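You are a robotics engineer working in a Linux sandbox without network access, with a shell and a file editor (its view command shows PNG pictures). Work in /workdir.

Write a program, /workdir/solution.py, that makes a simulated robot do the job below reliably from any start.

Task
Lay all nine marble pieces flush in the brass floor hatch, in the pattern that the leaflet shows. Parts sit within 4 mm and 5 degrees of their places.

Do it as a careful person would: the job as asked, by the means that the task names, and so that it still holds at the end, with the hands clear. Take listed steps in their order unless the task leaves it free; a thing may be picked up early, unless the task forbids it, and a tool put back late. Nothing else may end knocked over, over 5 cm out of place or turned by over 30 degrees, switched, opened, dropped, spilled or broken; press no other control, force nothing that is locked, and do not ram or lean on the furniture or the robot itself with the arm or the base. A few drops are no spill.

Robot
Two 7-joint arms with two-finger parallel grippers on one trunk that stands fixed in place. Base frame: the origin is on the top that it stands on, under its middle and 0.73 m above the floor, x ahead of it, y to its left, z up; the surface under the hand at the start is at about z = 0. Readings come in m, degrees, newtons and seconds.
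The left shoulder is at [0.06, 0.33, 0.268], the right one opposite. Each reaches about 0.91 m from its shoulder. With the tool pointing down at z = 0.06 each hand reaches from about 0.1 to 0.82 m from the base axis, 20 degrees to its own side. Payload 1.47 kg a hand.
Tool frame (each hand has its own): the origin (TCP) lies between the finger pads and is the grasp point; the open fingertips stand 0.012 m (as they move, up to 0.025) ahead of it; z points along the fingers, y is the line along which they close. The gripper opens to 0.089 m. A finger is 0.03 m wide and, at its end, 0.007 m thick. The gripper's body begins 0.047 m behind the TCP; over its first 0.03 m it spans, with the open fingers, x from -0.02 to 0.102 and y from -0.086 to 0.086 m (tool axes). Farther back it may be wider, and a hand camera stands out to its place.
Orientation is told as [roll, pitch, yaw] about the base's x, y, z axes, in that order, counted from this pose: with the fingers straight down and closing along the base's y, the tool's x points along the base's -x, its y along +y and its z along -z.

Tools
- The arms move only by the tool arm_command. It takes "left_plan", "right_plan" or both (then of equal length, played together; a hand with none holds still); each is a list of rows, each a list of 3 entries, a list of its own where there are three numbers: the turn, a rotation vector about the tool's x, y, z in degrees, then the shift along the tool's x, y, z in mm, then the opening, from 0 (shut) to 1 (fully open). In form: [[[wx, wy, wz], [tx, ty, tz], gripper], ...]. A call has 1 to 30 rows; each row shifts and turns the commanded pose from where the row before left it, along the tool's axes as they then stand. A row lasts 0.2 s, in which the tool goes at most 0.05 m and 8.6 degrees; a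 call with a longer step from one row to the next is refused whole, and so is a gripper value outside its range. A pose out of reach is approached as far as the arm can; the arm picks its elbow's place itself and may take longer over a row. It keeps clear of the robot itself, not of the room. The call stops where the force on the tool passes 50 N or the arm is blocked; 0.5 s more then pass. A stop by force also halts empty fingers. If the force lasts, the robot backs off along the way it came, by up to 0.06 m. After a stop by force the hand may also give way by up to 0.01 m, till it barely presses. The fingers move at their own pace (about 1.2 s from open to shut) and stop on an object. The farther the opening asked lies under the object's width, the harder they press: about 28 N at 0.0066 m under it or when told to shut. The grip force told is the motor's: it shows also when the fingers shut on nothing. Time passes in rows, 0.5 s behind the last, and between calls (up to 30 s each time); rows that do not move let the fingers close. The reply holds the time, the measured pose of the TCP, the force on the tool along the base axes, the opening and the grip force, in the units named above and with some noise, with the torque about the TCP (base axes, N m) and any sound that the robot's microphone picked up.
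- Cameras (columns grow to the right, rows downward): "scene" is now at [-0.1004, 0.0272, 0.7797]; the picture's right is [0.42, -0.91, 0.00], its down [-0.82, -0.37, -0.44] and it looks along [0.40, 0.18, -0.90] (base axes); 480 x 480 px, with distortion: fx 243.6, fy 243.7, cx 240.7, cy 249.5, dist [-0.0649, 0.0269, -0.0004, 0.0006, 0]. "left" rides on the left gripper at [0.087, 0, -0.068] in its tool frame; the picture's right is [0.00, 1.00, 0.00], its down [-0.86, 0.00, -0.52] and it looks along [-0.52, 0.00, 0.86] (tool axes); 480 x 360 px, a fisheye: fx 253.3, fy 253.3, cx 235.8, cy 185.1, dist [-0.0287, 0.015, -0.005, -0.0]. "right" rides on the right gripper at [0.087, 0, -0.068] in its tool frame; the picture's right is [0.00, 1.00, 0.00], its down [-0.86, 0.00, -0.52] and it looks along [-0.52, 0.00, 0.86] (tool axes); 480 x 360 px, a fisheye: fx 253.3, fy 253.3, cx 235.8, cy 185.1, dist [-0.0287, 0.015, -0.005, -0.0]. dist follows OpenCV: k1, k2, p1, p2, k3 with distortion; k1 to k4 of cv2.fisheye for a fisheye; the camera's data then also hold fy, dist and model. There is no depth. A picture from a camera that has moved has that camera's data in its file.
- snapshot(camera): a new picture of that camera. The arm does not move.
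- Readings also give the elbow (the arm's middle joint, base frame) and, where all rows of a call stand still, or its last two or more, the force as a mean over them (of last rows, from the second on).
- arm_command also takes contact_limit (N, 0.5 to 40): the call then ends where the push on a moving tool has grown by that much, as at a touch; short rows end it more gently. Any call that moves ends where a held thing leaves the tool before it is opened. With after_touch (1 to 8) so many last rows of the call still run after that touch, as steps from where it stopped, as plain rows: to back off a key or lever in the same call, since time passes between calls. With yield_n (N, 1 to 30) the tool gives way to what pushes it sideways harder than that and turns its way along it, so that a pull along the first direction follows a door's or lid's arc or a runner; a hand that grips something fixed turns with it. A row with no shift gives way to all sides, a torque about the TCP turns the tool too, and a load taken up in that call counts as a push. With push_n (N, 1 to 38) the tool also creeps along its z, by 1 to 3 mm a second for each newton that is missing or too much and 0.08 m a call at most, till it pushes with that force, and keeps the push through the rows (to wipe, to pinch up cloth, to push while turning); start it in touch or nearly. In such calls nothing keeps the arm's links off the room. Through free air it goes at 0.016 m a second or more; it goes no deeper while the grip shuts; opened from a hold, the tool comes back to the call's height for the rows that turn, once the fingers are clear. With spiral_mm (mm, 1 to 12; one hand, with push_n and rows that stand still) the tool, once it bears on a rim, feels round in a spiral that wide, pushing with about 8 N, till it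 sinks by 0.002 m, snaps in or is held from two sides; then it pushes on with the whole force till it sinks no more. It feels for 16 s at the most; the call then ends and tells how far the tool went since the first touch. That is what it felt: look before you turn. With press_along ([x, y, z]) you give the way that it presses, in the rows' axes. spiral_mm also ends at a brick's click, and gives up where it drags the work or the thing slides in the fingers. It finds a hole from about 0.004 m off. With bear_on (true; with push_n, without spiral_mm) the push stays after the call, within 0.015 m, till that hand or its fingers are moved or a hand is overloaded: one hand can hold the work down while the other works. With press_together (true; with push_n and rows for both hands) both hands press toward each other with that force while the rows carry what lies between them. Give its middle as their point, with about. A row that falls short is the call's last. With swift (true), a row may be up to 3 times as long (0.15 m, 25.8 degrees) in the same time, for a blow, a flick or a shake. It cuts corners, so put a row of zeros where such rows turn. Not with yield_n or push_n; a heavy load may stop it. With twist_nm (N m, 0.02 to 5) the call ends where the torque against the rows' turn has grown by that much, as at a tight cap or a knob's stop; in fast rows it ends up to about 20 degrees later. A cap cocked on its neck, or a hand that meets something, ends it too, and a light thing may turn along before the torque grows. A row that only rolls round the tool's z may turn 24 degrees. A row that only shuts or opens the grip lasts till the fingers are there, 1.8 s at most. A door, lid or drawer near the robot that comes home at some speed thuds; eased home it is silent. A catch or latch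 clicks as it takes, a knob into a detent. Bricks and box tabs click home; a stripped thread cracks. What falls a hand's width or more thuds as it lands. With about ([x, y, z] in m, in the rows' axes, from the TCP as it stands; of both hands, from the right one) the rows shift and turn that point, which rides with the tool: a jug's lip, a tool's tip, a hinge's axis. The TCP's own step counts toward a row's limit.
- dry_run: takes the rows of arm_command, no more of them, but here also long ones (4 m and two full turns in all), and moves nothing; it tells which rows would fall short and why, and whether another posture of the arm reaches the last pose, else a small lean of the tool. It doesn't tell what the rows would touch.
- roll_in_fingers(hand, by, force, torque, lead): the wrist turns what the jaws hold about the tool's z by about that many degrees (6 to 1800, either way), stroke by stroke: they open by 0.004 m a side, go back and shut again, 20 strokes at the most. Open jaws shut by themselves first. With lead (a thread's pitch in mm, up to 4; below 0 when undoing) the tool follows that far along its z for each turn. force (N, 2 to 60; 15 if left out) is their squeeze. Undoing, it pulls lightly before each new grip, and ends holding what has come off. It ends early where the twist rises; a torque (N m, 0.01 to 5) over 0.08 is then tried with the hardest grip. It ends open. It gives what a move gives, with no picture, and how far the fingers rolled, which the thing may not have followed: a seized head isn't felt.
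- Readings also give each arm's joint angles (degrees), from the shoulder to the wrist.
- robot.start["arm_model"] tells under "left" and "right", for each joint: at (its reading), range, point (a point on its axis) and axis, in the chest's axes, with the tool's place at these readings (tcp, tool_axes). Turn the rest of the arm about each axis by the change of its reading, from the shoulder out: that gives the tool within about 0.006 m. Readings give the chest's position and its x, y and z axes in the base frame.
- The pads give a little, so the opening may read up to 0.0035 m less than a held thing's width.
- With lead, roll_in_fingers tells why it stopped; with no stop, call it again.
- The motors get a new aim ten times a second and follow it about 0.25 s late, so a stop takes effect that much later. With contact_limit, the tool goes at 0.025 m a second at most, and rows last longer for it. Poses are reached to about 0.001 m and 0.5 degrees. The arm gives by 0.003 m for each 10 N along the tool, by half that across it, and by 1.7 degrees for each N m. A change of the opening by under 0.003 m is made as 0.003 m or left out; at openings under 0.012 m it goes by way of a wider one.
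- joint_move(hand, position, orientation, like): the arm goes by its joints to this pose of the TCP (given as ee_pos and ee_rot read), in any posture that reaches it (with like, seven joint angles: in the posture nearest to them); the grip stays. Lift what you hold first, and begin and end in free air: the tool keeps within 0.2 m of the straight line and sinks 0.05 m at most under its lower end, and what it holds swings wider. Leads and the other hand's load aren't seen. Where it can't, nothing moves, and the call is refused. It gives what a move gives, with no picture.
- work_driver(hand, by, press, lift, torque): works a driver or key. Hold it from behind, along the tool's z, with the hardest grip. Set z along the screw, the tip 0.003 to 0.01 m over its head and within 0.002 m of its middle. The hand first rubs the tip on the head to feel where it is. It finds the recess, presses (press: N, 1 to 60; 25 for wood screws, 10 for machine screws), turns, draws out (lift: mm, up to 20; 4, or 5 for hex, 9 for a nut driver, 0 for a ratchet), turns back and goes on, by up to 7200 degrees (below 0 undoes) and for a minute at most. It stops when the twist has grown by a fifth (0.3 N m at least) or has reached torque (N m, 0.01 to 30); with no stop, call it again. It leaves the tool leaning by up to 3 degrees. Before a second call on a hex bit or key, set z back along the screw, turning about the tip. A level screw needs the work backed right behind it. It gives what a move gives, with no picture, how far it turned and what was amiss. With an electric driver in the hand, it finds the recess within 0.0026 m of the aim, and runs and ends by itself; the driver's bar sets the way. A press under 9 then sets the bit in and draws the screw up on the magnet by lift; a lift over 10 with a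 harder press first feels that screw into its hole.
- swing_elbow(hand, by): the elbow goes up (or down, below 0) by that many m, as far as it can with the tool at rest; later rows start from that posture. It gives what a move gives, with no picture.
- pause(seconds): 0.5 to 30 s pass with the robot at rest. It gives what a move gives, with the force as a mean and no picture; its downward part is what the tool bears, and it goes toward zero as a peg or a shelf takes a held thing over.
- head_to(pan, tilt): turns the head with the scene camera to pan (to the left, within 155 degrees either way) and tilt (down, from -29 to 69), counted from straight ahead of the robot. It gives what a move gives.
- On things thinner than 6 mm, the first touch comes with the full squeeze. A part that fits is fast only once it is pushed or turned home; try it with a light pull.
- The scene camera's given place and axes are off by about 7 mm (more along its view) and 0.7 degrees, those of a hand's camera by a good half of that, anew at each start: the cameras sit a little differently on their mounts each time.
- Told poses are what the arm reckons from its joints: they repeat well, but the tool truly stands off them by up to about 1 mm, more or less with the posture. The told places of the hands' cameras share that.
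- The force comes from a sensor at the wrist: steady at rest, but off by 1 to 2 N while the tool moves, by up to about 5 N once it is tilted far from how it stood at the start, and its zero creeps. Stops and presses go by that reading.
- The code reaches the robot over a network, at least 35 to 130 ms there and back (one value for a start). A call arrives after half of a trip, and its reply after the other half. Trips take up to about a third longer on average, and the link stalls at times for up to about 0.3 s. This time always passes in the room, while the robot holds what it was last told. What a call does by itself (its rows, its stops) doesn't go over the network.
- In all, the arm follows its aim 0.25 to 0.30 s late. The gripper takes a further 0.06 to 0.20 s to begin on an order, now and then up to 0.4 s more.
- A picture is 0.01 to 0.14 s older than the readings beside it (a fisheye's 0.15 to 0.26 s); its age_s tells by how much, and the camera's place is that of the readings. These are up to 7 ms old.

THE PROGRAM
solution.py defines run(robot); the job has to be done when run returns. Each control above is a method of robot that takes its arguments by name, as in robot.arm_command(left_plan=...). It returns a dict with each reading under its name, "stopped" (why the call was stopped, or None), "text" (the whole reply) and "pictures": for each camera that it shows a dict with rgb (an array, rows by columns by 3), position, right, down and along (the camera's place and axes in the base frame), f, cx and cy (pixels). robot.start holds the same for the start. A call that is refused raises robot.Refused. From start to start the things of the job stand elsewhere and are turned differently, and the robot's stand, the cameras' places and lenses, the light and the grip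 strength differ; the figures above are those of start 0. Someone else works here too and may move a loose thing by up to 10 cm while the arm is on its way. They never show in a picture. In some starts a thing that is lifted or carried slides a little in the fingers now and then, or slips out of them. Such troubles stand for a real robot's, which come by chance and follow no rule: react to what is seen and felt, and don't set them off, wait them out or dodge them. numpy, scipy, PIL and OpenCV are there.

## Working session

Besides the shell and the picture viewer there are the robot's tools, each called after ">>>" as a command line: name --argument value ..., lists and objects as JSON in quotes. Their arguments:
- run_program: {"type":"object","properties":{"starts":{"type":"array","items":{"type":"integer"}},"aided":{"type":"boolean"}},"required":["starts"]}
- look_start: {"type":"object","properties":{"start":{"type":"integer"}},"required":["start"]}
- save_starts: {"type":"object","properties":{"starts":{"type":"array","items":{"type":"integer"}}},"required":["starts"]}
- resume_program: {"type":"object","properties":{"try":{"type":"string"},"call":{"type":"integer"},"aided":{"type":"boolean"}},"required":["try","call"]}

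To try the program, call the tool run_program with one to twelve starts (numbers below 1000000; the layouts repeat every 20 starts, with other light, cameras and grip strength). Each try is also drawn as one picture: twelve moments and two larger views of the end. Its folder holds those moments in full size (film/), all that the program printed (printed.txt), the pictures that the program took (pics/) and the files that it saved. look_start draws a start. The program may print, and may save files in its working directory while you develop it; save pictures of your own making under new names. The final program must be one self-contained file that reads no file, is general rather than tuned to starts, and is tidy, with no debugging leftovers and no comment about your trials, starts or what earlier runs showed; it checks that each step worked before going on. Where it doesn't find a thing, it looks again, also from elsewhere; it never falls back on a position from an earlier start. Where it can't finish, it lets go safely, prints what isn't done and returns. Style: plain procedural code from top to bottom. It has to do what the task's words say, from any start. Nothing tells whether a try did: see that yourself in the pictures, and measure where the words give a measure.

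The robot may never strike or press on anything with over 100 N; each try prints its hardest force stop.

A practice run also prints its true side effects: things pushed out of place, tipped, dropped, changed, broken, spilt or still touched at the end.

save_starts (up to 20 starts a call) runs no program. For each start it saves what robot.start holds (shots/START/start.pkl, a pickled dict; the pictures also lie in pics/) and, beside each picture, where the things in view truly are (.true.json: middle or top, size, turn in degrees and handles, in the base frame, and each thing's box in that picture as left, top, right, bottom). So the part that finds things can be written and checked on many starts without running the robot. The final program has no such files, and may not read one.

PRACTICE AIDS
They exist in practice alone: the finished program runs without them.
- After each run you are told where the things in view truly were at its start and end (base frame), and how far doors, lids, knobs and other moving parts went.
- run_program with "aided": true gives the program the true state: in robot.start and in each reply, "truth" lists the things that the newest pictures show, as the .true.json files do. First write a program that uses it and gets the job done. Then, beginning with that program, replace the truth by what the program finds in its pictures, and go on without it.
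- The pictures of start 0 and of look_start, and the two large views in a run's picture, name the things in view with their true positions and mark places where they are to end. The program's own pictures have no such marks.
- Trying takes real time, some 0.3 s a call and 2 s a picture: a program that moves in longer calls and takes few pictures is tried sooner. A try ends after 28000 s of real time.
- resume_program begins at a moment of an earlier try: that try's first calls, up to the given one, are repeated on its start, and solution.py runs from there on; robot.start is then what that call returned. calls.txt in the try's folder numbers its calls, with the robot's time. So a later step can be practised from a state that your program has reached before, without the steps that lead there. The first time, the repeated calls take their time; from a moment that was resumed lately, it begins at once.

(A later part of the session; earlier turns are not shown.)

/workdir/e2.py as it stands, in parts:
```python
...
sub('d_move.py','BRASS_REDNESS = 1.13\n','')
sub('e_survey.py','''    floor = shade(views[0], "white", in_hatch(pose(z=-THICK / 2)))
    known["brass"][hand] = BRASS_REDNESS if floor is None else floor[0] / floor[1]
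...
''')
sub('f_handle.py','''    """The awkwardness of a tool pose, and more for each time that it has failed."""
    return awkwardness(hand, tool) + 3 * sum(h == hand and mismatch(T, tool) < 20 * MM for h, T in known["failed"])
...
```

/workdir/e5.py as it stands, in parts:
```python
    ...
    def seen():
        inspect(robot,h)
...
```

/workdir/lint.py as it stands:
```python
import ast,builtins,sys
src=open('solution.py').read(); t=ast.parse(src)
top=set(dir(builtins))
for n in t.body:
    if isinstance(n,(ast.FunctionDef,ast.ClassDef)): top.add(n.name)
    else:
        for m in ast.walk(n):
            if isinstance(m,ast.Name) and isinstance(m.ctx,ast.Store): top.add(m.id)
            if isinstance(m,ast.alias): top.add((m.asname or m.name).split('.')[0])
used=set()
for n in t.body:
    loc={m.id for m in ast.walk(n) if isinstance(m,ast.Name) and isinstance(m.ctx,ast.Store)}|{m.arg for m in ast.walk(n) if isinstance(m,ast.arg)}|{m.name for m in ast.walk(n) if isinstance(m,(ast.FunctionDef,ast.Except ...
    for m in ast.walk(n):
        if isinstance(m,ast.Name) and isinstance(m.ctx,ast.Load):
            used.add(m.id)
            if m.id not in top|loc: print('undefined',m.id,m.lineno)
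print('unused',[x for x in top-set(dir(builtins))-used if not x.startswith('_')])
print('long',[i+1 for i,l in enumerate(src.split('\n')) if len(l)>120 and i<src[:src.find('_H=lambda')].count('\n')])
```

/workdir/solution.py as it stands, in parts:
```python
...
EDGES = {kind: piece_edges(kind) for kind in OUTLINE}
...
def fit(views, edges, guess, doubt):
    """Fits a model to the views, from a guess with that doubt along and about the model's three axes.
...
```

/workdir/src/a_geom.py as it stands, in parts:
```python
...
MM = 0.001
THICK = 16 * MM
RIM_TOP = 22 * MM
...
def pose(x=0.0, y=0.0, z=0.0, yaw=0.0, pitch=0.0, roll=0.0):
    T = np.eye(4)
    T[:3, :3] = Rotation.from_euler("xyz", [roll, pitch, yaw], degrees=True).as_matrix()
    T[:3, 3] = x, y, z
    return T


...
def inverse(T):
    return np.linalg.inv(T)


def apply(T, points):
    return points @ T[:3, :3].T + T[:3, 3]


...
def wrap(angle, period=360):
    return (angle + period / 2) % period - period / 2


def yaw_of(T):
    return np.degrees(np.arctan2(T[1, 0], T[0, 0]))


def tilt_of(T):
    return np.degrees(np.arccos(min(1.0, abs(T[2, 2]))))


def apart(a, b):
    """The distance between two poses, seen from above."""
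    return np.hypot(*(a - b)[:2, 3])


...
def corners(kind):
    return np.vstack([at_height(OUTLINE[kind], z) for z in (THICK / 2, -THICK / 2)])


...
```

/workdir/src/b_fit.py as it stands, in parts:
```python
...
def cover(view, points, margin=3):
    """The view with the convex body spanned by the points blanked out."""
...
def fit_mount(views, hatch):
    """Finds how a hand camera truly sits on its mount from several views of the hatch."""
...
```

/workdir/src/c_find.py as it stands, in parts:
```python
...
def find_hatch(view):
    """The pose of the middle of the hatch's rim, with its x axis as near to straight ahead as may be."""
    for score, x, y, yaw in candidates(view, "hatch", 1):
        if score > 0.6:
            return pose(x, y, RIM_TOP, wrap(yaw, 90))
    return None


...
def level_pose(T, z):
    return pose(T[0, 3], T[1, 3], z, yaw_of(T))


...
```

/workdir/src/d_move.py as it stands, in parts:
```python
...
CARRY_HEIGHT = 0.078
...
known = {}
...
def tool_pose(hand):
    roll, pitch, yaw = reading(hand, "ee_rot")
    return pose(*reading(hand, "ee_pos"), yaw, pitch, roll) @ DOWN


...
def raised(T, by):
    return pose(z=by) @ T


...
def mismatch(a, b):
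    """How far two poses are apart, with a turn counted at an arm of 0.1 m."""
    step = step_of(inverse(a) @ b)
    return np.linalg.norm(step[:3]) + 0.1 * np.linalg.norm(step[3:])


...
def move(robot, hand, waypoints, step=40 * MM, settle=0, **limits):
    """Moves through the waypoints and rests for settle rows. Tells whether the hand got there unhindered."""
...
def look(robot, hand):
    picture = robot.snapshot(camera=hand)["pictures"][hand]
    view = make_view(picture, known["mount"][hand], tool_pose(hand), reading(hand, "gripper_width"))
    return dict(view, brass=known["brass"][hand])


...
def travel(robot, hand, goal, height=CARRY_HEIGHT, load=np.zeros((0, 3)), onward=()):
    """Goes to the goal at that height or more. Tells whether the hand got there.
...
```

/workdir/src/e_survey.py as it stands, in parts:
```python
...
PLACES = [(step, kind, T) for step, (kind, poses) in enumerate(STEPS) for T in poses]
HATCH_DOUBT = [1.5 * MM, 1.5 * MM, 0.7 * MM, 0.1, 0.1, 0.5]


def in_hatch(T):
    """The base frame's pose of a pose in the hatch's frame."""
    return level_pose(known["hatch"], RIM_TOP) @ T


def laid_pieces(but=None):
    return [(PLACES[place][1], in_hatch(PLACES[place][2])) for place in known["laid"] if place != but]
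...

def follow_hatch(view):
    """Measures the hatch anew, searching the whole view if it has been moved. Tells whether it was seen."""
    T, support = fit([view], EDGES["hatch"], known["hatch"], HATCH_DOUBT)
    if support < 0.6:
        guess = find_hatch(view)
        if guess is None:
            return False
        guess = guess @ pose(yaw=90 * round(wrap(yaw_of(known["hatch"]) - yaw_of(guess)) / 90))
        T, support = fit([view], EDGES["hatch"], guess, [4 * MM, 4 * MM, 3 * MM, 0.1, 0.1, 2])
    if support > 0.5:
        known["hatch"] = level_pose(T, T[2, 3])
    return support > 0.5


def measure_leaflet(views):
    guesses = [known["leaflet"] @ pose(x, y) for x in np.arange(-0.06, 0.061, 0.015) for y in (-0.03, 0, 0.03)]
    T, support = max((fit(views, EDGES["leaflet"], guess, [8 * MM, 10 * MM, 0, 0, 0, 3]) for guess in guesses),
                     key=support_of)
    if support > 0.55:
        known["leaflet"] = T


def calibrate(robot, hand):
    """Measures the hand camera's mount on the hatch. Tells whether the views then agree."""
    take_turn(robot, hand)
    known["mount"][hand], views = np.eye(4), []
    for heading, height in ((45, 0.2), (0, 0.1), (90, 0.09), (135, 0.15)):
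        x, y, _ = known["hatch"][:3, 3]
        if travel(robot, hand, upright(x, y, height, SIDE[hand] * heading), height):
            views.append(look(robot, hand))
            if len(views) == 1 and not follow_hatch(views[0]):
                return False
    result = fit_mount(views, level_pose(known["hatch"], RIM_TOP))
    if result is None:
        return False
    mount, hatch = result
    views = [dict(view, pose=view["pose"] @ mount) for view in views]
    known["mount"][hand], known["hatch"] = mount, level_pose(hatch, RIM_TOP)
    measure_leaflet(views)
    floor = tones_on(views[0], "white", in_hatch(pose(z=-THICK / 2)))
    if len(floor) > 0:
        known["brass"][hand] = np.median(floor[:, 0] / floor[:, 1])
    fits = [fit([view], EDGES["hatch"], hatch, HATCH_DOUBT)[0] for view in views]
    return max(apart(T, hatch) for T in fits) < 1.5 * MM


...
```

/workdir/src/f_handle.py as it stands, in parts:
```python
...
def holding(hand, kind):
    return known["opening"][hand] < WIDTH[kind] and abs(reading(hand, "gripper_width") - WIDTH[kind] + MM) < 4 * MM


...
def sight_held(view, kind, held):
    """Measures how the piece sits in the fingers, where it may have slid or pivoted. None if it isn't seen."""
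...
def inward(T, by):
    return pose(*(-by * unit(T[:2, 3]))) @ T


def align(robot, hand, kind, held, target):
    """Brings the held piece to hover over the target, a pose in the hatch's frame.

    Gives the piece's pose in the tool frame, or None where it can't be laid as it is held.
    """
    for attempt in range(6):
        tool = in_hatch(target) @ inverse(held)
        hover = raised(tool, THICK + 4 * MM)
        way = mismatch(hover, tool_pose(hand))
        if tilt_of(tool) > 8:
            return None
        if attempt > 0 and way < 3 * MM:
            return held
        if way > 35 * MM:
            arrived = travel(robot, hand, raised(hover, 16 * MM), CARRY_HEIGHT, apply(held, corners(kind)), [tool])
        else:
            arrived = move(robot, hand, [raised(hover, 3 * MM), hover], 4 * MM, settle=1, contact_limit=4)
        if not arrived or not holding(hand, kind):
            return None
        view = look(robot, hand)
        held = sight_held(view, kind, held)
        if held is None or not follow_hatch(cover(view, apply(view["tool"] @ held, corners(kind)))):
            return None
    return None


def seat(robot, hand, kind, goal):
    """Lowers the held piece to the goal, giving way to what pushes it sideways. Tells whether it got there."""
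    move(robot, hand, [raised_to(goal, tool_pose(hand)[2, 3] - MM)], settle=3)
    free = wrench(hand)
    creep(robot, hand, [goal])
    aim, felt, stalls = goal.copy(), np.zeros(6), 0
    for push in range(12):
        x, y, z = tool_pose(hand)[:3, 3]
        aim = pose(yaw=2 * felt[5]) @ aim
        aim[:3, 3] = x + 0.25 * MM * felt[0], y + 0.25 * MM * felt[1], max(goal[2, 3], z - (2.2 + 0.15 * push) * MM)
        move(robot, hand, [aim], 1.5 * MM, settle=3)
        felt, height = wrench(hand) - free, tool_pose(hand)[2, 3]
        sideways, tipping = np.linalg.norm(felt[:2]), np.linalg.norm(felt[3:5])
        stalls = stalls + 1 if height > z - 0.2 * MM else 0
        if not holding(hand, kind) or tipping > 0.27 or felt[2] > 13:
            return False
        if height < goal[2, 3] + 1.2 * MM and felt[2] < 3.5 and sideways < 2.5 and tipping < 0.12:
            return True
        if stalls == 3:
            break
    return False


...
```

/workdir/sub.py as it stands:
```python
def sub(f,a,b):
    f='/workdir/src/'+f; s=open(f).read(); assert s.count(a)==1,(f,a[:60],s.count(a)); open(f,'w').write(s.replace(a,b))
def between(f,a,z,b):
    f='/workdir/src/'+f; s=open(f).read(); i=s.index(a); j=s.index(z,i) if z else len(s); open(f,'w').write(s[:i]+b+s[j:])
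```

```bash
cd /workdir && cat va.py; echo ----; cat vb.py; echo ---; cat vc.py; echo ---; cat vd.py; echo ---; cat t26.py; echo; cat hooks.py; cat build.sh; cat ev
```

```text
variant=follow_hatch
----
import os
RAD=float(os.environ.get('RAD',0.1)); ZD=float(os.environ.get('ZD',0.7)); XD=float(os.environ.get('XD',1.0))
def variant(view):
    H=known['hatch']; E=EDGES['hatch']
    mid=(view['pose'][:2,3]+view['tool'][:2,3])/2
    near=np.linalg.norm(apply(H,E[:,0])[:,:2]-mid,axis=1)<RAD
    T,s=fit([view],E[near],H,[XD*MM,XD*MM,ZD*MM,0.1,0.1,0.5])
    known['hatch']=level_pose(T,T[2,3]); return s>0.6
---
import os
XD=float(os.environ.get('XD',3))
def variant(view):
    H=known['hatch']
    T,s=fit([view],EDGES['hatch'],H,[XD*MM,XD*MM,0.6*MM,0.1,0.1,0.5])
    known['hatch']=level_pose(T,T[2,3]); return s>0.6
---
def variant(view):
    H=known['hatch']
    T,s=max((fit([view],EDGES['hatch'],H@pose(x*MM,y*MM),HATCH_DOUBT) for x,y in ((0,0),(3,3),(-3,3),(3,-3),(-3,-3))),key=lambda f:f[1]-5*apart(f[0],H))
    known['hatch']=level_pose(T,T[2,3]); return s>0.6
---
from dev import *
import sys
from multiprocessing import Pool
D=pickle.load(open('hat2.pkl','rb'))
exec(open(sys.argv[1]).read())
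def job(i):
    d=D[i]; out=[]; rng=np.random.default_rng(i)
    l=d['l']; l=dict(l,pic=dict(l['pic'],rgb=cv2.imdecode(l['pic']['rgb'],1))); v=kview(l)
    v=cover(v,apply(d['est'],corners(d['kind'])))
    for k in range(3):
        known['hatch']=d['cal']@pose(*rng.normal(size=2)*0.8*MM*(k>0),0,rng.normal()*0.3*(k>0))
        ok=variant(v)
        T=known['hatch']; H=pose(*d['H'][:3,3],yaw_of(d['cal']) if abs(yaw_of(d['cal'])-yaw_of(d['H']))<0.7 else yaw_of(d['H']))
        e=(apply(inverse(H),d['piece'][:3,3])-apply(inverse(T),d['est'][:3,3]))*1000
        out.append((d["run"],d['n'],d['kind']+('H' if d['piece'][2,3]>0.04 else 'L'),e[0],e[1],(T[2,3]-RIM_TOP)*1000,yaw_of(T)-yaw_of(H),ok,k))
    return out
with Pool(2) as p: R=p.map(job,[i for i,d in enumerate(D) if d['run']!='019_start43' or d['n']<190 or d['n']>390])
A=sum(R,[])
for k in sorted({r[2] for r in A}):
    E=np.array([r[3:7] for r in A if r[2]==k]); e=np.hypot(E[:,0],E[:,1])
    print('%-9s'%k,len(E),'rms',np.sqrt((E**2).mean(0)).round(2),'meanz %.2f'%E[:,2].mean(),'p50 %.2f p90 %.2f max %.2f >1.5: %d >2: %d'%(np.median(e),np.percentile(e,90),e.max(),(e>1.5).sum(),(e>2).sum()),'fail',sum(not r[7] for r in A if r[2]==k))
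if len(sys.argv)>2:
    for r in A:
        if np.hypot(r[3],r[4])>float(sys.argv[2]): print(r[:3],r[8],np.round(r[3:7],1))



# ---- development recorder
import pickle as _pk, time as _tm, traceback as _tb, sys as _sys
_LOG=[]; _N=[0]; _TRUTH=[None]
_KIND={'amber border strip':'strip','white marble tile':'white','black marble tile':'black','amber diamond':'diamond','floor hatch':'hatch','leaflet':'leaflet'}
def _d(T):
    if isinstance(T,np.ndarray) and T.shape==(4,4):
        if T[2,2]<0: T=T@DOWN
        e=Rotation.from_matrix(T[:3,:3]).as_euler('xyz',degrees=True)
        return '[%.1f %.1f %.1f|y%.1f r%.1f p%.1f]'%(*(T[:3,3]*1000),e[2],e[0],e[1])
    if isinstance(T,dict): return 'view%s'%T.get('n','') if 'image' in T else '{'+', '.join('%s:%s'%(k,_d(v)) for k,v in T.items())+'}'
    if isinstance(T,(list,tuple)): return '('+', '.join(_d(x) for x in T)+')'
    if isinstance(T,(float,np.floating)): return '%.4g'%T
    if isinstance(T,np.ndarray): return str(np.round(T,4).tolist()) if T.size<4 else 'arr'
    if hasattr(T,'Refused'): return ''
    return str(T)
class _Rob:
    def __init__(s,r): s.r=r; s.start=r.start; s.Refused=r.Refused
    def __getattr__(s,name):
        def f(**kw):
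            out=getattr(s.r,name)(**kw); _N[0]+=1
            if name=='snapshot':
                h=kw['camera']
                _LOG.append(dict(n=_N[0],hand=h,tag=_sys._getframe(2).f_code.co_name,pic=out['pictures'][h],truth=out.get('truth'),r={k:v for k,v in known['reading'].items() if k not in('pictures','text','truth')},
                    known=_pk.loads(_pk.dumps({k:v for k,v in known.items() if k!='reading'}))))
                if out.get('truth'):
                    now={}
                    for t in out['truth']:
                        if t['name'] in _KIND: now[(_KIND[t['name']],tuple(t['centre']),t['yaw'],t['tilt'])]=1
                    if _TRUTH[0] is None: _TRUTH[0]={}
                    new=[k for k in now if k not in _TRUTH[0]]; _TRUTH[0].update(now)
                    if new: print('   #%d TRUTH'%_N[0],new)
            elif name=='dry_run':
                if 'fall short' in out['text']: print('   #%d dry'%_N[0],out['text'][:200])
            elif name in('arm_command','joint_move'):
                h=kw.get('hand') or ('left' if 'left_plan' in kw else 'right')
                if out['stopped'] or 'sound' in out['text'] or 'heard' in out['text'] or 'fall short' in out['text'] or 'fell short' in out['text']:
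                    print('   #%d'%_N[0],name,h,out[h+'_ee_pos'],'w',out[h+'_gripper_width'],'F',out[h+'_wrist_force'],(out['stopped'] or '')[:110],[l for l in out['text'].split('\n') if 'sound' in l or 'heard' in l or 'short' in l])
            return out
        return f
def _watch(name,after=None):
    g=globals()[name]
    def f(*a,**k):
        r=g(*a,**k)
        print('#%d'%_N[0],name,_d([x for x in a if not isinstance(x,_Rob)]),'->',_d(r),after() if after else '')
        return r
    globals()[name]=f
_make=make_view
def make_view(*a,**k):
    return dict(_make(*a,**k),n=_N[0])
for _n,_a in _WATCH: 
    if _n in globals(): _watch(_n,_a)
_run=run
def run(robot):
    t=_tm.time()
    try: _run(_Rob(robot))
    except Exception: print(_tb.format_exc())
    print('END calls',_N[0],'real',round(_tm.time()-t),'laid',known['laid'])
    for l in _LOG: l['pic']=dict(l['pic'],rgb=cv2.imencode('.png',l['pic']['rgb'])[1])
    _pk.dump(_LOG,open('log.pkl','wb'))
    print(' '*3000)
#!/bin/bash
cd /workdir; cat src/[a-z]_*.py > solution.py
if [ "$1" = dev ]; then cat watch.py hooks.py >> solution.py; fi
python3 -m py_compile solution.py && wc -l solution.py
#!/bin/bash
# ev RUN : notable events of each try
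for d in /workdir/runs/$1_start*; do s=${d##*start}; echo "== $s"; /workdir/p $1 $s | grep -E "left the tool|dry |set_aside|drag|END|search|Traceback|Error|seat.*False|press_home.*False|snug.*False|pick.*None|best_plan.*None|sight_held.*None|follow_hatch.*False|calibrate.*False|Not done|refused|arm_command" | grep -v "TOUCH" | cut -c1-${W:-150} | awk '/ dry /{n++; if(n%6!=1) next} {print}'; done
```

```bash
cd /workdir && cat > /tmp/edit1.py <<'EOF'
from sub import *
sub('e_survey.py','''HATCH_DOUBT = [1.5 * MM, 1.5 * MM, 0.7 * MM, 0.1, 0.1, 0.5]


def in_hatch(T):
    """The base frame's pose of a pose in the hatch's frame."""
    return level_pose(known["hatch"], RIM_TOP) @ T
''','''

def in_hatch(T):
    """The base frame's pose of a pose in the hatch's frame."""
    return known["hatch"] @ T
''')
between('e_survey.py','def follow_hatch(view):','def measure_leaflet','''def fit_hatch(view, guess, shift):
    return fit([view], EDGES["hatch"], guess, [shift, shift, 0.7 * MM, 0.1, 0.1, 0.5])


def follow_hatch(view, shift=3 * MM):
    """Measures the hatch anew, searching the whole view if it has moved by more than about the shift.

    Tells whether it was seen.
    """
    T, support = fit_hatch(view, known["hatch"], shift)
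    if support < 0.6:
        guess = find_hatch(view)
        if guess is None:
            return False
        guess = guess @ pose(yaw=90 * round(wrap(yaw_of(known["hatch"]) - yaw_of(guess)) / 90))
        T, support = fit([view], EDGES["hatch"], guess, [4 * MM, 4 * MM, 3 * MM, 0.1, 0.1, 2])
    if support > 0.5:
        known["hatch"] = level_pose(T, RIM_TOP)
    return support > 0.5


''')
sub('e_survey.py','fit_mount(views, level_pose(known["hatch"], RIM_TOP))','fit_mount(views, known["hatch"])')
sub('e_survey.py','''    fits = [fit([view], EDGES["hatch"], hatch, HATCH_DOUBT)[0] for view in views]
    return max(apart(T, hatch) for T in fits) < 1.5 * MM
''','''    return all(apart(fit_hatch(view, hatch, 1.5 * MM)[0], hatch) < 1.5 * MM for view in views)
''')
between('f_handle.py','def align(robot','def seat(','''def align(robot, hand, kind, held, target):
    """Brings the held piece to hover over the target, a pose in the hatch's frame.

    The first look is from further up and in, where the piece hides none of the hatch's walls.
    Gives the piece's pose in the tool frame, or None where it can't be laid as it is held.
    """
    for attempt in range(6):
        tool = in_hatch(target) @ inverse(held)
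        hover = raised(tool, THICK + 4 * MM)
        way = mismatch(hover, tool_pose(hand))
        if tilt_of(tool) > 8:
            return None
        if attempt > 0 and way < 3 * MM:
            return held
        close = attempt > 0 and way < 40 * MM
        if close:
            arrived = move(robot, hand, [raised(hover, 5 * MM), hover], 4 * MM, settle=1, contact_limit=4)
        else:
            overview = raised(in_hatch(inward(target, 12 * MM)) @ inverse(held), 2 * THICK + 4 * MM)
            arrived = travel(robot, hand, overview, CARRY_HEIGHT, apply(held, corners(kind)), [tool])
        if not arrived or not holding(hand, kind):
            return None
        view = look(robot, hand)
        held = sight_held(view, kind, held)
        if held is None:
            return None
        if not follow_hatch(cover(view, apply(view["tool"] @ held, corners(kind))), 1.2 * MM if close else 3 * MM):
            return None
    return None


''')
EOF
PYTHONPATH=. python3 /tmp/edit1.py && cat sub.py && grep -n "HATCH_DOUBT\|level_pose(known" src/*.py; sed -n 1,25p src/e_survey.py; ./build.sh; python3 lint.py; cat watch.py
```

```text
def sub(f,a,b):
    f='/workdir/src/'+f; s=open(f).read(); assert s.count(a)==1,(f,a[:60],s.count(a)); open(f,'w').write(s.replace(a,b))
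def between(f,a,z,b):
    f='/workdir/src/'+f; s=open(f).read(); i=s.index(a); j=s.index(z,i) if z else len(s); open(f,'w').write(s[:i]+b+s[j:])


# ---------------------------------------------------------------- getting to know the table

# The leaflet's steps: the kind of piece and its places in the hatch's frame.
STEPS = [("strip", [pose(62.5 * MM, 0, -THICK / 2, 90), pose(-62.5 * MM, 0, -THICK / 2, -90)]),
         ("strip", [pose(0, 62.5 * MM, -THICK / 2, 180), pose(0, -62.5 * MM, -THICK / 2, 0)]),
         ("white", [pose(25 * MM, -25 * MM, -THICK / 2, -90), pose(-25 * MM, 25 * MM, -THICK / 2, 90)]),
         ("black", [pose(25 * MM, 25 * MM, -THICK / 2, 0), pose(-25 * MM, -25 * MM, -THICK / 2, 180)]),
         ("diamond", [pose(0, 0, -THICK / 2, 45)])]
PLACES = [(step, kind, T) for step, (kind, poses) in enumerate(STEPS) for T in poses]


def in_hatch(T):
    """The base frame's pose of a pose in the hatch's frame."""
    return known["hatch"] @ T


def laid_pieces(but=None):
    return [(PLACES[place][1], in_hatch(PLACES[place][2])) for place in known["laid"] if place != but]


def missing(kind):
    """How many pieces of the kind are neither laid nor known to lie somewhere."""
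    return sum(k == kind for _, k, _ in PLACES) - sum(k == kind for k, _ in laid_pieces() + known["loose"])
1465 solution.py
unused ['run']
long []

_H=lambda:_d(inverse(in_hatch(np.eye(4)))@tool_pose(known['busy']))
_WATCH=[('spot_hatch',lambda:_d([known['hatch'],known['leaflet']])),('calibrate',lambda:_d([known['mount'],known['hatch'],known['leaflet']])),('note_pieces',lambda:_d(known['loose'])),
 ('sight_piece',lambda:_d(_PF[0])),('pick',None),('sight_held',None),('follow_hatch',lambda:_d(known['hatch'])),('best_plan',None),('lay',lambda:_d(known['laid'])),('set_aside',lambda:_d(known['loose'][-1:])),
 ('seat',None),('press_home',None),('snug',None),('search',None),('inspect',lambda:_d(known['laid'])),
 ('creep',lambda:_H()+' w%.4f'%reading(known['busy'],'gripper_width')+str(reading(known['busy'],'wrist_force'))),('drag_clear',None),('best_drag',None),('raise_elbow',lambda:str(reading(known['busy'],'joint angles'))),('advance',lambda:'='*20)]
_PF=[None]; _fp=fit_piece
def fit_piece(*a,**k):
    _PF[0]=_fp(*a,**k); return _PF[0]
_wr=wrench
def wrench(h):
    w=_wr(h); print('      w',_H(),np.round(w,2).tolist()); return w
```

```bash
cd /workdir && ./build.sh dev
```

```text
1539 solution.py
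```

>>> run_program --starts '[43,44,45,46,51,52,54,55,58,60,61,62]' --aided true

```text
start 43: the program ran to its end; ended at 558 s after 389 calls; force stops 0; side effects: none; picture: runs/020_start43/film.png
truly, at the start (base frame, m): floor hatch middle [0.339, 0.179, 0.011], turned -86.0 degrees; amber border strip middle [0.224, 0.418, 0.016], turned -76.0 degrees; white marble tile middle [0.283, 0.041, 0.016], turned -142.0 degrees; amber border strip middle [0.287, 0.38, 0.016], turned 90.0 degrees; black marble tile middle [0.346, -0.155, 0.016], turned 17.0 degrees; amber border strip middle [0.343, 0.38, 0.016], turned -90.0 degrees; white marble tile middle [0.414, -0.005, 0.014], turned 93.0 degrees; amber border strip middle [0.399, 0.38, 0.016], turned -90.0 degrees; black marble tile middle [0.134, -0.136, 0.008], turned 49.0 degrees; amber diamond middle [0.305, -0.055, 0.016], turned -90.0 degrees; leaflet middle [0.579, 0.173, 0.133], turned -85.0 degrees; blue parts board middle [0.305, -0.055, 0.004], turned -90.0 degrees; blue parts board middle [0.315, 0.38, 0.004], turned -90.0 degrees
truly, at the end (base frame, m): floor hatch middle [0.339, 0.179, 0.011], turned -86.0 degrees; amber border strip middle [0.343, 0.116, 0.014], turned 4.0 degrees; white marble tile middle [0.312, 0.203, 0.014], turned 94.0 degrees; amber border strip middle [0.276, 0.174, 0.014], turned -86.0 degrees; black marble tile middle [0.315, 0.151, 0.014], turned -176.0 degrees; amber border strip middle [0.402, 0.184, 0.014], turned 94.0 degrees; white marble tile middle [0.367, 0.155, 0.014], turned -86.0 degrees; amber border strip middle [0.334, 0.242, 0.014], turned -176.0 degrees; black marble tile middle [0.363, 0.206, 0.014], turned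 3.0 degrees; amber diamond middle [0.339, 0.18, 0.014], turned 48.0 degrees; yellow napkin middle [0.287, 0.792, 0.023], its own corners [[0.274, 0.802, 0.007], [0.323, 0.727, 0.005], [0.292, 0.756, 0.046], [0.3, 0.844, 0.005]], 15% lying open; blue parts board middle [0.315, 0.38, 0.004], turned -90.0 degrees; white linen tub middle [0.3, 0.795, 0.015], turned -90.0 degrees

start 44: the program ran to its end; ended at 478 s after 353 calls; force stops 0; side effects: none; picture: runs/020_start44/film.png
truly, at the start (base frame, m): floor hatch middle [0.3, 0.215, 0.011], turned -90.0 degrees; amber border strip middle [0.22, 0.458, 0.016], turned -96.0 degrees; white marble tile middle [0.238, 0.022, 0.016], turned 26.0 degrees; amber border strip middle [0.276, 0.452, 0.016], turned 84.0 degrees; black marble tile middle [0.348, -0.095, 0.016], turned -179.0 degrees; amber border strip middle [0.404, 0.519, 0.016], turned 20.0 degrees; white marble tile middle [0.377, -0.008, 0.016], turned -36.0 degrees; amber border strip middle [0.428, 0.378, 0.008], turned 76.0 degrees; black marble tile middle [0.222, -0.116, 0.013], turned 150.0 degrees; amber diamond middle [0.311, -0.008, 0.016], turned -96.0 degrees; leaflet middle [0.603, 0.173, 0.133], turned -93.0 degrees; blue parts board middle [0.311, -0.008, 0.004], turned -96.0 degrees; blue parts board middle [0.303, 0.449, 0.004], turned -96.0 degrees
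truly, at the end (base frame, m): floor hatch middle [0.3, 0.215, 0.011], turned -90.0 degrees; amber border strip middle [0.363, 0.215, 0.014], turned 90.0 degrees; white marble tile middle [0.274, 0.241, 0.014], turned 90.0 degrees; amber border strip middle [0.237, 0.215, 0.014], turned -90.0 degrees; black marble tile middle [0.274, 0.189, 0.014], turned -180.0 degrees; amber border strip middle [0.299, 0.152, 0.014], turned 0.0 degrees; white marble tile middle [0.326, 0.189, 0.014], turned -90.0 degrees; amber border strip middle [0.3, 0.278, 0.014], turned -180.0 degrees; black marble tile middle [0.325, 0.24, 0.014], turned 1.0 degrees; amber diamond middle [0.3, 0.215, 0.014], turned -45.0 degrees; blue parts board middle [0.304, 0.449, 0.004], turned -96.0 degrees; yellow napkin middle [0.287, 0.842, 0.023], its own corners [[0.274, 0.852, 0.007], [0.323, 0.777, 0.005], [0.292, 0.806, 0.046], [0.3, 0.894, 0.005]], 15% lying open; white linen tub middle [0.3, 0.845, 0.015], turned -90.0 degrees

start 45: the program ran to its end; ended at 755 s after 517 calls; force stops 0; side effects: none; picture: runs/020_start45/film.png
truly, at the start (base frame, m): floor hatch middle [0.31, 0.108, 0.011], turned -96.0 degrees; amber border strip middle [0.243, 0.346, 0.016], turned -77.0 degrees; white marble tile middle [0.225, -0.054, 0.016], turned -36.0 degrees; amber border strip middle [0.296, 0.38, 0.016], turned -75.0 degrees; black marble tile middle [0.393, -0.195, 0.016], turned 41.0 degrees; amber border strip middle [0.352, 0.372, 0.016], turned -77.0 degrees; white marble tile middle [0.338, -0.031, 0.016], turned -62.0 degrees; amber border strip middle [0.432, 0.414, 0.015], turned -91.0 degrees; black marble tile middle [0.193, -0.191, 0.014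], turned 123.0 degrees; amber diamond middle [0.305, -0.105, 0.016], turned -90.0 degrees; leaflet middle [0.588, 0.083, 0.133], turned -95.0 degrees; blue parts board middle [0.305, -0.105, 0.004], turned -90.0 degrees; blue parts board middle [0.325, 0.366, 0.004], turned -77.0 degrees
truly, at the end (base frame, m): floor hatch middle [0.31, 0.108, 0.011], turned -96.0 degrees; amber border strip middle [0.303, 0.045, 0.014], turned -6.0 degrees; white marble tile middle [0.286, 0.136, 0.014], turned 84.0 degrees; amber border strip middle [0.247, 0.114, 0.014], turned -96.0 degrees; black marble tile middle [0.281, 0.084, 0.014], turned 174.0 degrees; amber border strip middle [0.373, 0.102, 0.014], turned 84.0 degrees; white marble tile middle [0.333, 0.079, 0.014], turned -96.0 degrees; amber border strip middle [0.317, 0.171, 0.014], turned 174.0 degrees; black marble tile middle [0.338, 0.13, 0.014], turned -6.0 degrees; amber diamond middle [0.31, 0.107, 0.014], turned 130.0 degrees; yellow napkin middle [0.287, 0.742, 0.023], its own corners [[0.274, 0.752, 0.007], [0.323, 0.677, 0.005], [0.292, 0.706, 0.046], [0.3, 0.794, 0.005]], 15% lying open; white linen tub middle [0.3, 0.745, 0.015], turned -90.0 degrees; blue parts board middle [0.325, 0.366, 0.004], turned -77.0 degrees

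start 46: the program ran to its end; ended at 532 s after 373 calls; force stops 0; side effects: none; picture: runs/020_start46/film.png
truly, at the start (base frame, m): floor hatch middle [0.358, 0.168, 0.011], turned -90.0 degrees; amber border strip middle [0.23, 0.423, 0.016], turned -92.0 degrees; white marble tile middle [0.24, 0.016, 0.016], turned 5.0 degrees; amber border strip middle [0.285, 0.421, 0.016], turned 88.0 degrees; black marble tile middle [0.415, -0.1, 0.015], turned 71.0 degrees; amber border strip middle [0.341, 0.418, 0.016], turned -92.0 degrees; white marble tile middle [0.376, -0.011, 0.016], turned 14.0 degrees; amber border strip middle [0.411, 0.38, 0.016], turned -118.0 degrees; black marble tile middle [0.221, -0.155, 0.015], turned 128.0 degrees; amber diamond middle [0.305, -0.038, 0.016], turned -85.0 degrees; leaflet middle [0.597, 0.128, 0.133], turned -89.0 degrees; blue parts board middle [0.313, 0.42, 0.004], turned -92.0 degrees; blue parts board middle [0.305, -0.038, 0.004], turned -85.0 degrees
truly, at the end (base frame, m): floor hatch middle [0.358, 0.168, 0.011], turned -90.0 degrees; amber border strip middle [0.357, 0.104, 0.014], turned 0.0 degrees; white marble tile middle [0.331, 0.194, 0.014], turned 90.0 degrees; amber border strip middle [0.294, 0.166, 0.014], turned -90.0 degrees; black marble tile middle [0.332, 0.141, 0.014], turned -180.0 degrees; amber border strip middle [0.42, 0.168, 0.014], turned 90.0 degrees; white marble tile middle [0.383, 0.142, 0.014], turned -90.0 degrees; amber border strip middle [0.357, 0.231, 0.014], turned -180.0 degrees; black marble tile middle [0.383, 0.194, 0.014], turned 1.0 degrees; amber diamond middle [0.358, 0.168, 0.014], turned 136.0 degrees; blue parts board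 middle [0.313, 0.42, 0.004], turned -92.0 degrees; yellow napkin middle [0.287, 0.792, 0.023], its own corners [[0.274, 0.802, 0.007], [0.323, 0.727, 0.005], [0.292, 0.756, 0.046], [0.3, 0.844, 0.005]], 15% lying open; white linen tub middle [0.3, 0.795, 0.015], turned -90.0 degrees

start 51: the program ran to its end; ended at 577 s after 382 calls; force stops 0; side effects: none; picture: runs/020_start51/film.png
truly, at the start (base frame, m): floor hatch middle [0.311, 0.159, 0.011], turned 80.0 degrees; amber border strip middle [0.208, 0.345, 0.016], turned -101.0 degrees; white marble tile middle [0.283, 0.007, 0.016], turned 122.0 degrees; amber border strip middle [0.287, 0.38, 0.016], turned 90.0 degrees; black marble tile middle [0.401, -0.154, 0.016], turned -1.0 degrees; amber border strip middle [0.343, 0.38, 0.016], turned -90.0 degrees; white marble tile middle [0.368, -0.025, 0.016], turned -85.0 degrees; amber border strip middle [0.399, 0.38, 0.016], turned -90.0 degrees; black marble tile middle [0.187, -0.151, 0.012], turned -177.0 degrees; amber diamond middle [0.212, 0.005, 0.016], turned 80.0 degrees; leaflet middle [0.59, 0.226, 0.133], turned -86.0 degrees; blue parts board middle [0.304, -0.056, 0.004], turned -89.0 degrees; blue parts board middle [0.315, 0.38, 0.004], turned -90.0 degrees
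truly, at the end (base frame, m): floor hatch middle [0.311, 0.159, 0.011], turned 80.0 degrees; amber border strip middle [0.3, 0.097, 0.014], turned -10.0 degrees; white marble tile middle [0.29, 0.19, 0.014], turned 79.0 degrees; amber border strip middle [0.249, 0.171, 0.014], turned -100.0 degrees; black marble tile middle [0.281, 0.139, 0.014], turned 169.0 degrees; amber border strip middle [0.373, 0.148, 0.014], turned 80.0 degrees; white marble tile middle [0.332, 0.129, 0.014], turned -100.0 degrees; amber border strip middle [0.323, 0.221, 0.014], turned 170.0 degrees; black marble tile middle [0.341, 0.18, 0.014], turned -10.0 degrees; amber diamond middle [0.31, 0.159, 0.014], turned 125.0 degrees; yellow napkin middle [0.287, 0.792, 0.023], its own corners [[0.274, 0.802, 0.007], [0.323, 0.727, 0.005], [0.292, 0.756, 0.046], [0.3, 0.844, 0.005]], 15% lying open; blue parts board middle [0.315, 0.38, 0.004], turned -90.0 degrees; white linen tub middle [0.3, 0.795, 0.015], turned -90.0 degrees

start 52: the program ran to its end; ended at 528 s after 379 calls; force stops 0; side effects: none; picture: runs/020_start52/film.png
truly, at the start (base frame, m): floor hatch middle [0.338, 0.17, 0.011], turned 168.0 degrees; amber border strip middle [0.235, 0.398, 0.016], turned -88.0 degrees; white marble tile middle [0.211, 0.001, 0.016], turned 146.0 degrees; amber border strip middle [0.291, 0.4, 0.016], turned 92.0 degrees; black marble tile middle [0.369, -0.15, 0.016], turned -26.0 degrees; amber border strip middle [0.347, 0.402, 0.016], turned -88.0 degrees; white marble tile middle [0.414, -0.009, 0.014], turned -143.0 degrees; amber border strip middle [0.431, 0.436, 0.015], turned 85.0 degrees; black marble tile middle [0.223, -0.142, 0.016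], turned 14.0 degrees; amber diamond middle [0.305, -0.055, 0.016], turned -90.0 degrees; leaflet middle [0.602, 0.169, 0.133], turned -89.0 degrees; blue parts board middle [0.319, 0.401, 0.004], turned -88.0 degrees; blue parts board middle [0.305, -0.055, 0.004], turned -90.0 degrees
truly, at the end (base frame, m): floor hatch middle [0.338, 0.17, 0.011], turned 168.0 degrees; amber border strip middle [0.324, 0.109, 0.014], turned -12.0 degrees; white marble tile middle [0.318, 0.201, 0.014], turned 78.0 degrees; amber border strip middle [0.276, 0.184, 0.014], turned -102.0 degrees; black marble tile middle [0.307, 0.15, 0.014], turned 168.0 degrees; amber border strip middle [0.399, 0.157, 0.014], turned 78.0 degrees; white marble tile middle [0.358, 0.139, 0.014], turned -102.0 degrees; amber border strip middle [0.35, 0.232, 0.014], turned 168.0 degrees; black marble tile middle [0.369, 0.19, 0.014], turned -12.0 degrees; amber diamond middle [0.339, 0.171, 0.014], turned 123.0 degrees; yellow napkin middle [0.287, 0.792, 0.023], its own corners [[0.274, 0.802, 0.007], [0.323, 0.727, 0.005], [0.292, 0.756, 0.046], [0.3, 0.844, 0.005]], 15% lying open; blue parts board middle [0.319, 0.401, 0.004], turned -88.0 degrees; white linen tub middle [0.3, 0.795, 0.015], turned -90.0 degrees

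start 54: the program ran to its end; ended at 558 s after 387 calls; force stops 0; side effects: none; picture: runs/020_start54/film.png
truly, at the start (base frame, m): floor hatch middle [0.343, 0.173, 0.011], turned -92.0 degrees; amber border strip middle [0.231, 0.38, 0.016], turned -90.0 degrees; white marble tile middle [0.247, -0.001, 0.016], turned 106.0 degrees; amber border strip middle [0.286, 0.408, 0.016], turned -91.0 degrees; black marble tile middle [0.395, -0.135, 0.016], turned 86.0 degrees; amber border strip middle [0.343, 0.38, 0.016], turned -90.0 degrees; white marble tile middle [0.418, -0.024, 0.014], turned 88.0 degrees; amber border strip middle [0.399, 0.38, 0.016], turned -90.0 degrees; black marble tile middle [0.178, -0.228, 0.008], turned -2.0 degrees; amber diamond middle [0.305, -0.044, 0.016], turned -97.0 degrees; leaflet middle [0.59, 0.199, 0.133], turned -83.0 degrees; blue parts board middle [0.315, 0.38, 0.004], turned -90.0 degrees; blue parts board middle [0.305, -0.044, 0.004], turned -97.0 degrees
truly, at the end (base frame, m): floor hatch middle [0.343, 0.173, 0.011], turned -92.0 degrees; amber border strip middle [0.34, 0.11, 0.014], turned -2.0 degrees; white marble tile middle [0.319, 0.2, 0.014], turned 88.0 degrees; amber border strip middle [0.28, 0.175, 0.014], turned -92.0 degrees; black marble tile middle [0.316, 0.148, 0.014], turned 178.0 degrees; amber border strip middle [0.406, 0.171, 0.014], turned 88.0 degrees; white marble tile middle [0.368, 0.146, 0.014], turned -92.0 degrees; amber border strip middle [0.345, 0.236, 0.014], turned 178.0 degrees; black marble tile middle [0.369, 0.198, 0.014], turned -2.0 degrees; amber diamond middle [0.344, 0.174, 0.014], turned 133.0 degrees; yellow napkin middle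 [0.287, 0.792, 0.023], its own corners [[0.274, 0.802, 0.007], [0.323, 0.727, 0.005], [0.292, 0.756, 0.046], [0.3, 0.844, 0.005]], 15% lying open; blue parts board middle [0.315, 0.38, 0.004], turned -90.0 degrees; white linen tub middle [0.3, 0.795, 0.015], turned -90.0 degrees

start 55: the program ran to its end; ended at 558 s after 402 calls; force stops 0; side effects: none; picture: runs/020_start55/film.png
truly, at the start (base frame, m): floor hatch middle [0.3, 0.215, 0.011], turned -90.0 degrees; amber border strip middle [0.2, 0.485, 0.015], turned 110.0 degrees; white marble tile middle [0.228, 0.014, 0.016], turned 63.0 degrees; amber border strip middle [0.287, 0.43, 0.016], turned 90.0 degrees; black marble tile middle [0.389, -0.054, 0.016], turned 43.0 degrees; amber border strip middle [0.343, 0.43, 0.016], turned -90.0 degrees; white marble tile middle [0.399, 0.073, 0.016], turned -148.0 degrees; amber border strip middle [0.421, 0.377, 0.016], turned 98.0 degrees; black marble tile middle [0.205, -0.094, 0.015], turned 80.0 degrees; amber diamond middle [0.294, -0.007, 0.016], turned 152.0 degrees; blue parts board middle [0.304, 0.003, 0.004], turned -95.0 degrees; leaflet middle [0.598, 0.21, 0.133], turned -85.0 degrees; blue parts board middle [0.315, 0.43, 0.004], turned -90.0 degrees
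truly, at the end (base frame, m): floor hatch middle [0.3, 0.215, 0.011], turned -90.0 degrees; amber border strip middle [0.299, 0.152, 0.014], turned 0.0 degrees; white marble tile middle [0.274, 0.241, 0.014], turned 90.0 degrees; amber border strip middle [0.237, 0.215, 0.014], turned -90.0 degrees; black marble tile middle [0.274, 0.189, 0.014], turned 180.0 degrees; amber border strip middle [0.363, 0.215, 0.014], turned 90.0 degrees; white marble tile middle [0.326, 0.189, 0.014], turned -90.0 degrees; amber border strip middle [0.3, 0.278, 0.014], turned 180.0 degrees; black marble tile middle [0.326, 0.241, 0.014], turned -1.0 degrees; amber diamond middle [0.301, 0.215, 0.014], turned 43.0 degrees; blue parts board middle [0.315, 0.43, 0.004], turned -90.0 degrees; yellow napkin middle [0.287, 0.842, 0.023], its own corners [[0.274, 0.852, 0.007], [0.323, 0.777, 0.005], [0.292, 0.806, 0.046], [0.3, 0.894, 0.005]], 15% lying open; white linen tub middle [0.3, 0.845, 0.015], turned -90.0 degrees

start 58: the program ran to its end; ended at 543 s after 378 calls; force stops 0; side effects: none; picture: runs/020_start58/film.png
truly, at the start (base frame, m): floor hatch middle [0.309, 0.133, 0.011], turned -94.0 degrees; amber border strip middle [0.231, 0.33, 0.016], turned -90.0 degrees; white marble tile middle [0.275, -0.017, 0.016], turned 41.0 degrees; amber border strip middle [0.287, 0.33, 0.016], turned 90.0 degrees; black marble tile middle [0.396, -0.205, 0.016], turned 37.0 degrees; amber border strip middle [0.343, 0.33, 0.016], turned -90.0 degrees; white marble tile middle [0.394, -0.014, 0.016], turned -99.0 degrees; amber border strip middle [0.42, 0.315, 0.016], turned -68.0 degrees; black marble tile middle [0.243, -0.2, 0.016], turned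 113.0 degrees; amber diamond middle [0.305, -0.105, 0.016], turned -90.0 degrees; leaflet middle [0.598, 0.1, 0.133], turned -89.0 degrees; blue parts board middle [0.305, -0.105, 0.004], turned -90.0 degrees; blue parts board middle [0.315, 0.33, 0.004], turned -90.0 degrees
truly, at the end (base frame, m): floor hatch middle [0.309, 0.133, 0.011], turned -94.0 degrees; amber border strip middle [0.305, 0.07, 0.014], turned -4.0 degrees; white marble tile middle [0.284, 0.16, 0.014], turned 86.0 degrees; amber border strip middle [0.246, 0.136, 0.014], turned -94.0 degrees; black marble tile middle [0.281, 0.108, 0.014], turned 176.0 degrees; amber border strip middle [0.372, 0.129, 0.014], turned 86.0 degrees; white marble tile middle [0.333, 0.105, 0.014], turned -94.0 degrees; amber border strip middle [0.313, 0.196, 0.014], turned 176.0 degrees; black marble tile middle [0.336, 0.157, 0.014], turned -4.0 degrees; amber diamond middle [0.31, 0.133, 0.014], turned 131.0 degrees; yellow napkin middle [0.287, 0.742, 0.023], its own corners [[0.274, 0.752, 0.007], [0.323, 0.677, 0.005], [0.292, 0.706, 0.046], [0.3, 0.794, 0.005]], 15% lying open; white linen tub middle [0.3, 0.745, 0.015], turned -90.0 degrees; blue parts board middle [0.315, 0.33, 0.004], turned -90.0 degrees

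start 60: the program ran to its end; ended at 676 s after 468 calls; force stops 0; side effects: none; picture: runs/020_start60/film.png
truly, at the start (base frame, m): floor hatch middle [0.324, 0.23, 0.011], turned -178.0 degrees; amber border strip middle [0.185, 0.489, 0.016], turned -101.0 degrees; white marble tile middle [0.172, 0.068, 0.016], turned -86.0 degrees; amber border strip middle [0.24, 0.479, 0.016], turned 79.0 degrees; black marble tile middle [0.343, -0.112, 0.015], turned 175.0 degrees; amber border strip middle [0.295, 0.469, 0.016], turned -101.0 degrees; white marble tile middle [0.357, 0.019, 0.016], turned -15.0 degrees; amber border strip middle [0.367, 0.461, 0.016], turned -88.0 degrees; black marble tile middle [0.148, -0.054, 0.014], turned 2.0 degrees; amber diamond middle [0.243, -0.012, 0.016], turned 94.0 degrees; yellow napkin middle [0.237, 0.842, 0.023], its own corners [[0.224, 0.852, 0.007], [0.273, 0.777, 0.005], [0.242, 0.806, 0.046], [0.25, 0.894, 0.005]], 15% lying open; white linen tub middle [0.25, 0.845, 0.015], turned -90.0 degrees; blue parts board middle [0.255, -0.005, 0.004], turned -90.0 degrees; blue parts board middle [0.268, 0.474, 0.004], turned -101.0 degrees; leaflet middle [0.553, 0.169, 0.133], turned -92.0 degrees
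truly, at the end (base frame, m): floor hatch middle [0.324, 0.23, 0.011], turned -178.0 degrees; amber border strip middle [0.322, 0.293, 0.014], turned -178.0 degrees; white marble tile middle [0.297, 0.255, 0.014], turned 92.0 degrees; amber border strip middle [0.261, 0.227, 0.014], turned -88.0 degrees; black marble tile middle [0.299, 0.203, 0.014], turned -178.0 degrees; amber border strip middle [0.387, 0.234, 0.014], turned 92.0 degrees; white marble tile middle [0.351, 0.205, 0.014], turned -88.0 degrees; amber border strip middle [0.327, 0.167, 0.014], turned 2.0 degrees; black marble tile middle [0.348, 0.256, 0.014], turned 3.0 degrees; amber diamond middle [0.323, 0.228, 0.014], turned 137.0 degrees; blue parts board middle [0.268, 0.474, 0.004], turned -101.0 degrees; yellow napkin middle [0.237, 0.842, 0.023], its own corners [[0.224, 0.852, 0.007], [0.273, 0.777, 0.005], [0.242, 0.806, 0.046], [0.25, 0.894, 0.005]], 15% lying open; white linen tub middle [0.25, 0.845, 0.015], turned -90.0 degrees

start 61: the program ran to its end; ended at 523 s after 365 calls; force stops 0; side effects: none; picture: runs/020_start61/film.png
truly, at the start (base frame, m): floor hatch middle [0.302, 0.162, 0.011], turned 176.0 degrees; amber border strip middle [0.23, 0.367, 0.016], turned -90.0 degrees; white marble tile middle [0.222, 0.013, 0.016], turned 115.0 degrees; amber border strip middle [0.286, 0.367, 0.016], turned 90.0 degrees; black marble tile middle [0.34, -0.109, 0.016], turned 135.0 degrees; amber border strip middle [0.342, 0.366, 0.016], turned -90.0 degrees; white marble tile middle [0.389, -0.013, 0.016], turned -71.0 degrees; amber border strip middle [0.398, 0.366, 0.016], turned -90.0 degrees; black marble tile middle [0.191, -0.139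, 0.013], turned -99.0 degrees; amber diamond middle [0.282, -0.019, 0.016], turned 169.0 degrees; leaflet middle [0.568, 0.114, 0.133], turned -87.0 degrees; blue parts board middle [0.31, -0.044, 0.004], turned -91.0 degrees; blue parts board middle [0.314, 0.366, 0.004], turned -90.0 degrees
truly, at the end (base frame, m): floor hatch middle [0.302, 0.162, 0.011], turned 176.0 degrees; amber border strip middle [0.297, 0.099, 0.014], turned -4.0 degrees; white marble tile middle [0.277, 0.189, 0.014], turned 86.0 degrees; amber border strip middle [0.239, 0.165, 0.014], turned -94.0 degrees; black marble tile middle [0.274, 0.138, 0.014], turned 176.0 degrees; amber border strip middle [0.365, 0.157, 0.014], turned 86.0 degrees; white marble tile middle [0.326, 0.134, 0.014], turned -94.0 degrees; amber border strip middle [0.306, 0.224, 0.014], turned 176.0 degrees; black marble tile middle [0.329, 0.185, 0.014], turned -2.0 degrees; amber diamond middle [0.301, 0.161, 0.014], turned -49.0 degrees; yellow napkin middle [0.287, 0.792, 0.023], its own corners [[0.274, 0.802, 0.007], [0.323, 0.727, 0.005], [0.292, 0.756, 0.046], [0.3, 0.844, 0.005]], 15% lying open; white linen tub middle [0.3, 0.795, 0.015], turned -90.0 degrees; blue parts board middle [0.315, 0.366, 0.004], turned -90.0 degrees

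start 62: the program ran to its end; ended at 609 s after 409 calls; force stops 0; side effects: none; picture: runs/020_start62/film.png
truly, at the start (base frame, m): floor hatch middle [0.333, 0.165, 0.011], turned -99.0 degrees; amber border strip middle [0.231, 0.38, 0.016], turned -90.0 degrees; white marble tile middle [0.271, 0.025, 0.016], turned 104.0 degrees; amber border strip middle [0.286, 0.411, 0.016], turned 91.0 degrees; black marble tile middle [0.283, -0.135, 0.016], turned 161.0 degrees; amber border strip middle [0.343, 0.38, 0.016], turned -90.0 degrees; white marble tile middle [0.381, -0.012, 0.016], turned 150.0 degrees; amber border strip middle [0.399, 0.38, 0.016], turned -90.0 degrees; black marble tile middle [0.125, -0.147, 0.008], turned -74.0 degrees; amber diamond middle [0.305, -0.055, 0.016], turned -90.0 degrees; blue parts board middle [0.305, -0.055, 0.004], turned -90.0 degrees; leaflet middle [0.573, 0.221, 0.133], turned -84.0 degrees; blue parts board middle [0.315, 0.38, 0.004], turned -90.0 degrees
truly, at the end (base frame, m): floor hatch middle [0.333, 0.165, 0.011], turned -99.0 degrees; amber border strip middle [0.324, 0.103, 0.014], turned -9.0 degrees; white marble tile middle [0.312, 0.195, 0.014], turned 81.0 degrees; amber border strip middle [0.271, 0.174, 0.014], turned -99.0 degrees; black marble tile middle [0.303, 0.143, 0.014], turned 171.0 degrees; amber border strip middle [0.396, 0.155, 0.014], turned 81.0 degrees; white marble tile middle [0.355, 0.135, 0.014], turned -99.0 degrees; amber border strip middle [0.344, 0.227, 0.014], turned 171.0 degrees; black marble tile middle [0.362, 0.187, 0.014], turned -9.0 degrees; amber diamond middle [0.334, 0.166, 0.014], turned 126.0 degrees; yellow napkin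 middle [0.287, 0.792, 0.023], its own corners [[0.274, 0.802, 0.007], [0.323, 0.727, 0.005], [0.292, 0.756, 0.046], [0.3, 0.844, 0.005]], 15% lying open; blue parts board middle [0.315, 0.38, 0.004], turned -90.0 degrees; white linen tub middle [0.3, 0.795, 0.015], turned -90.0 degrees
```

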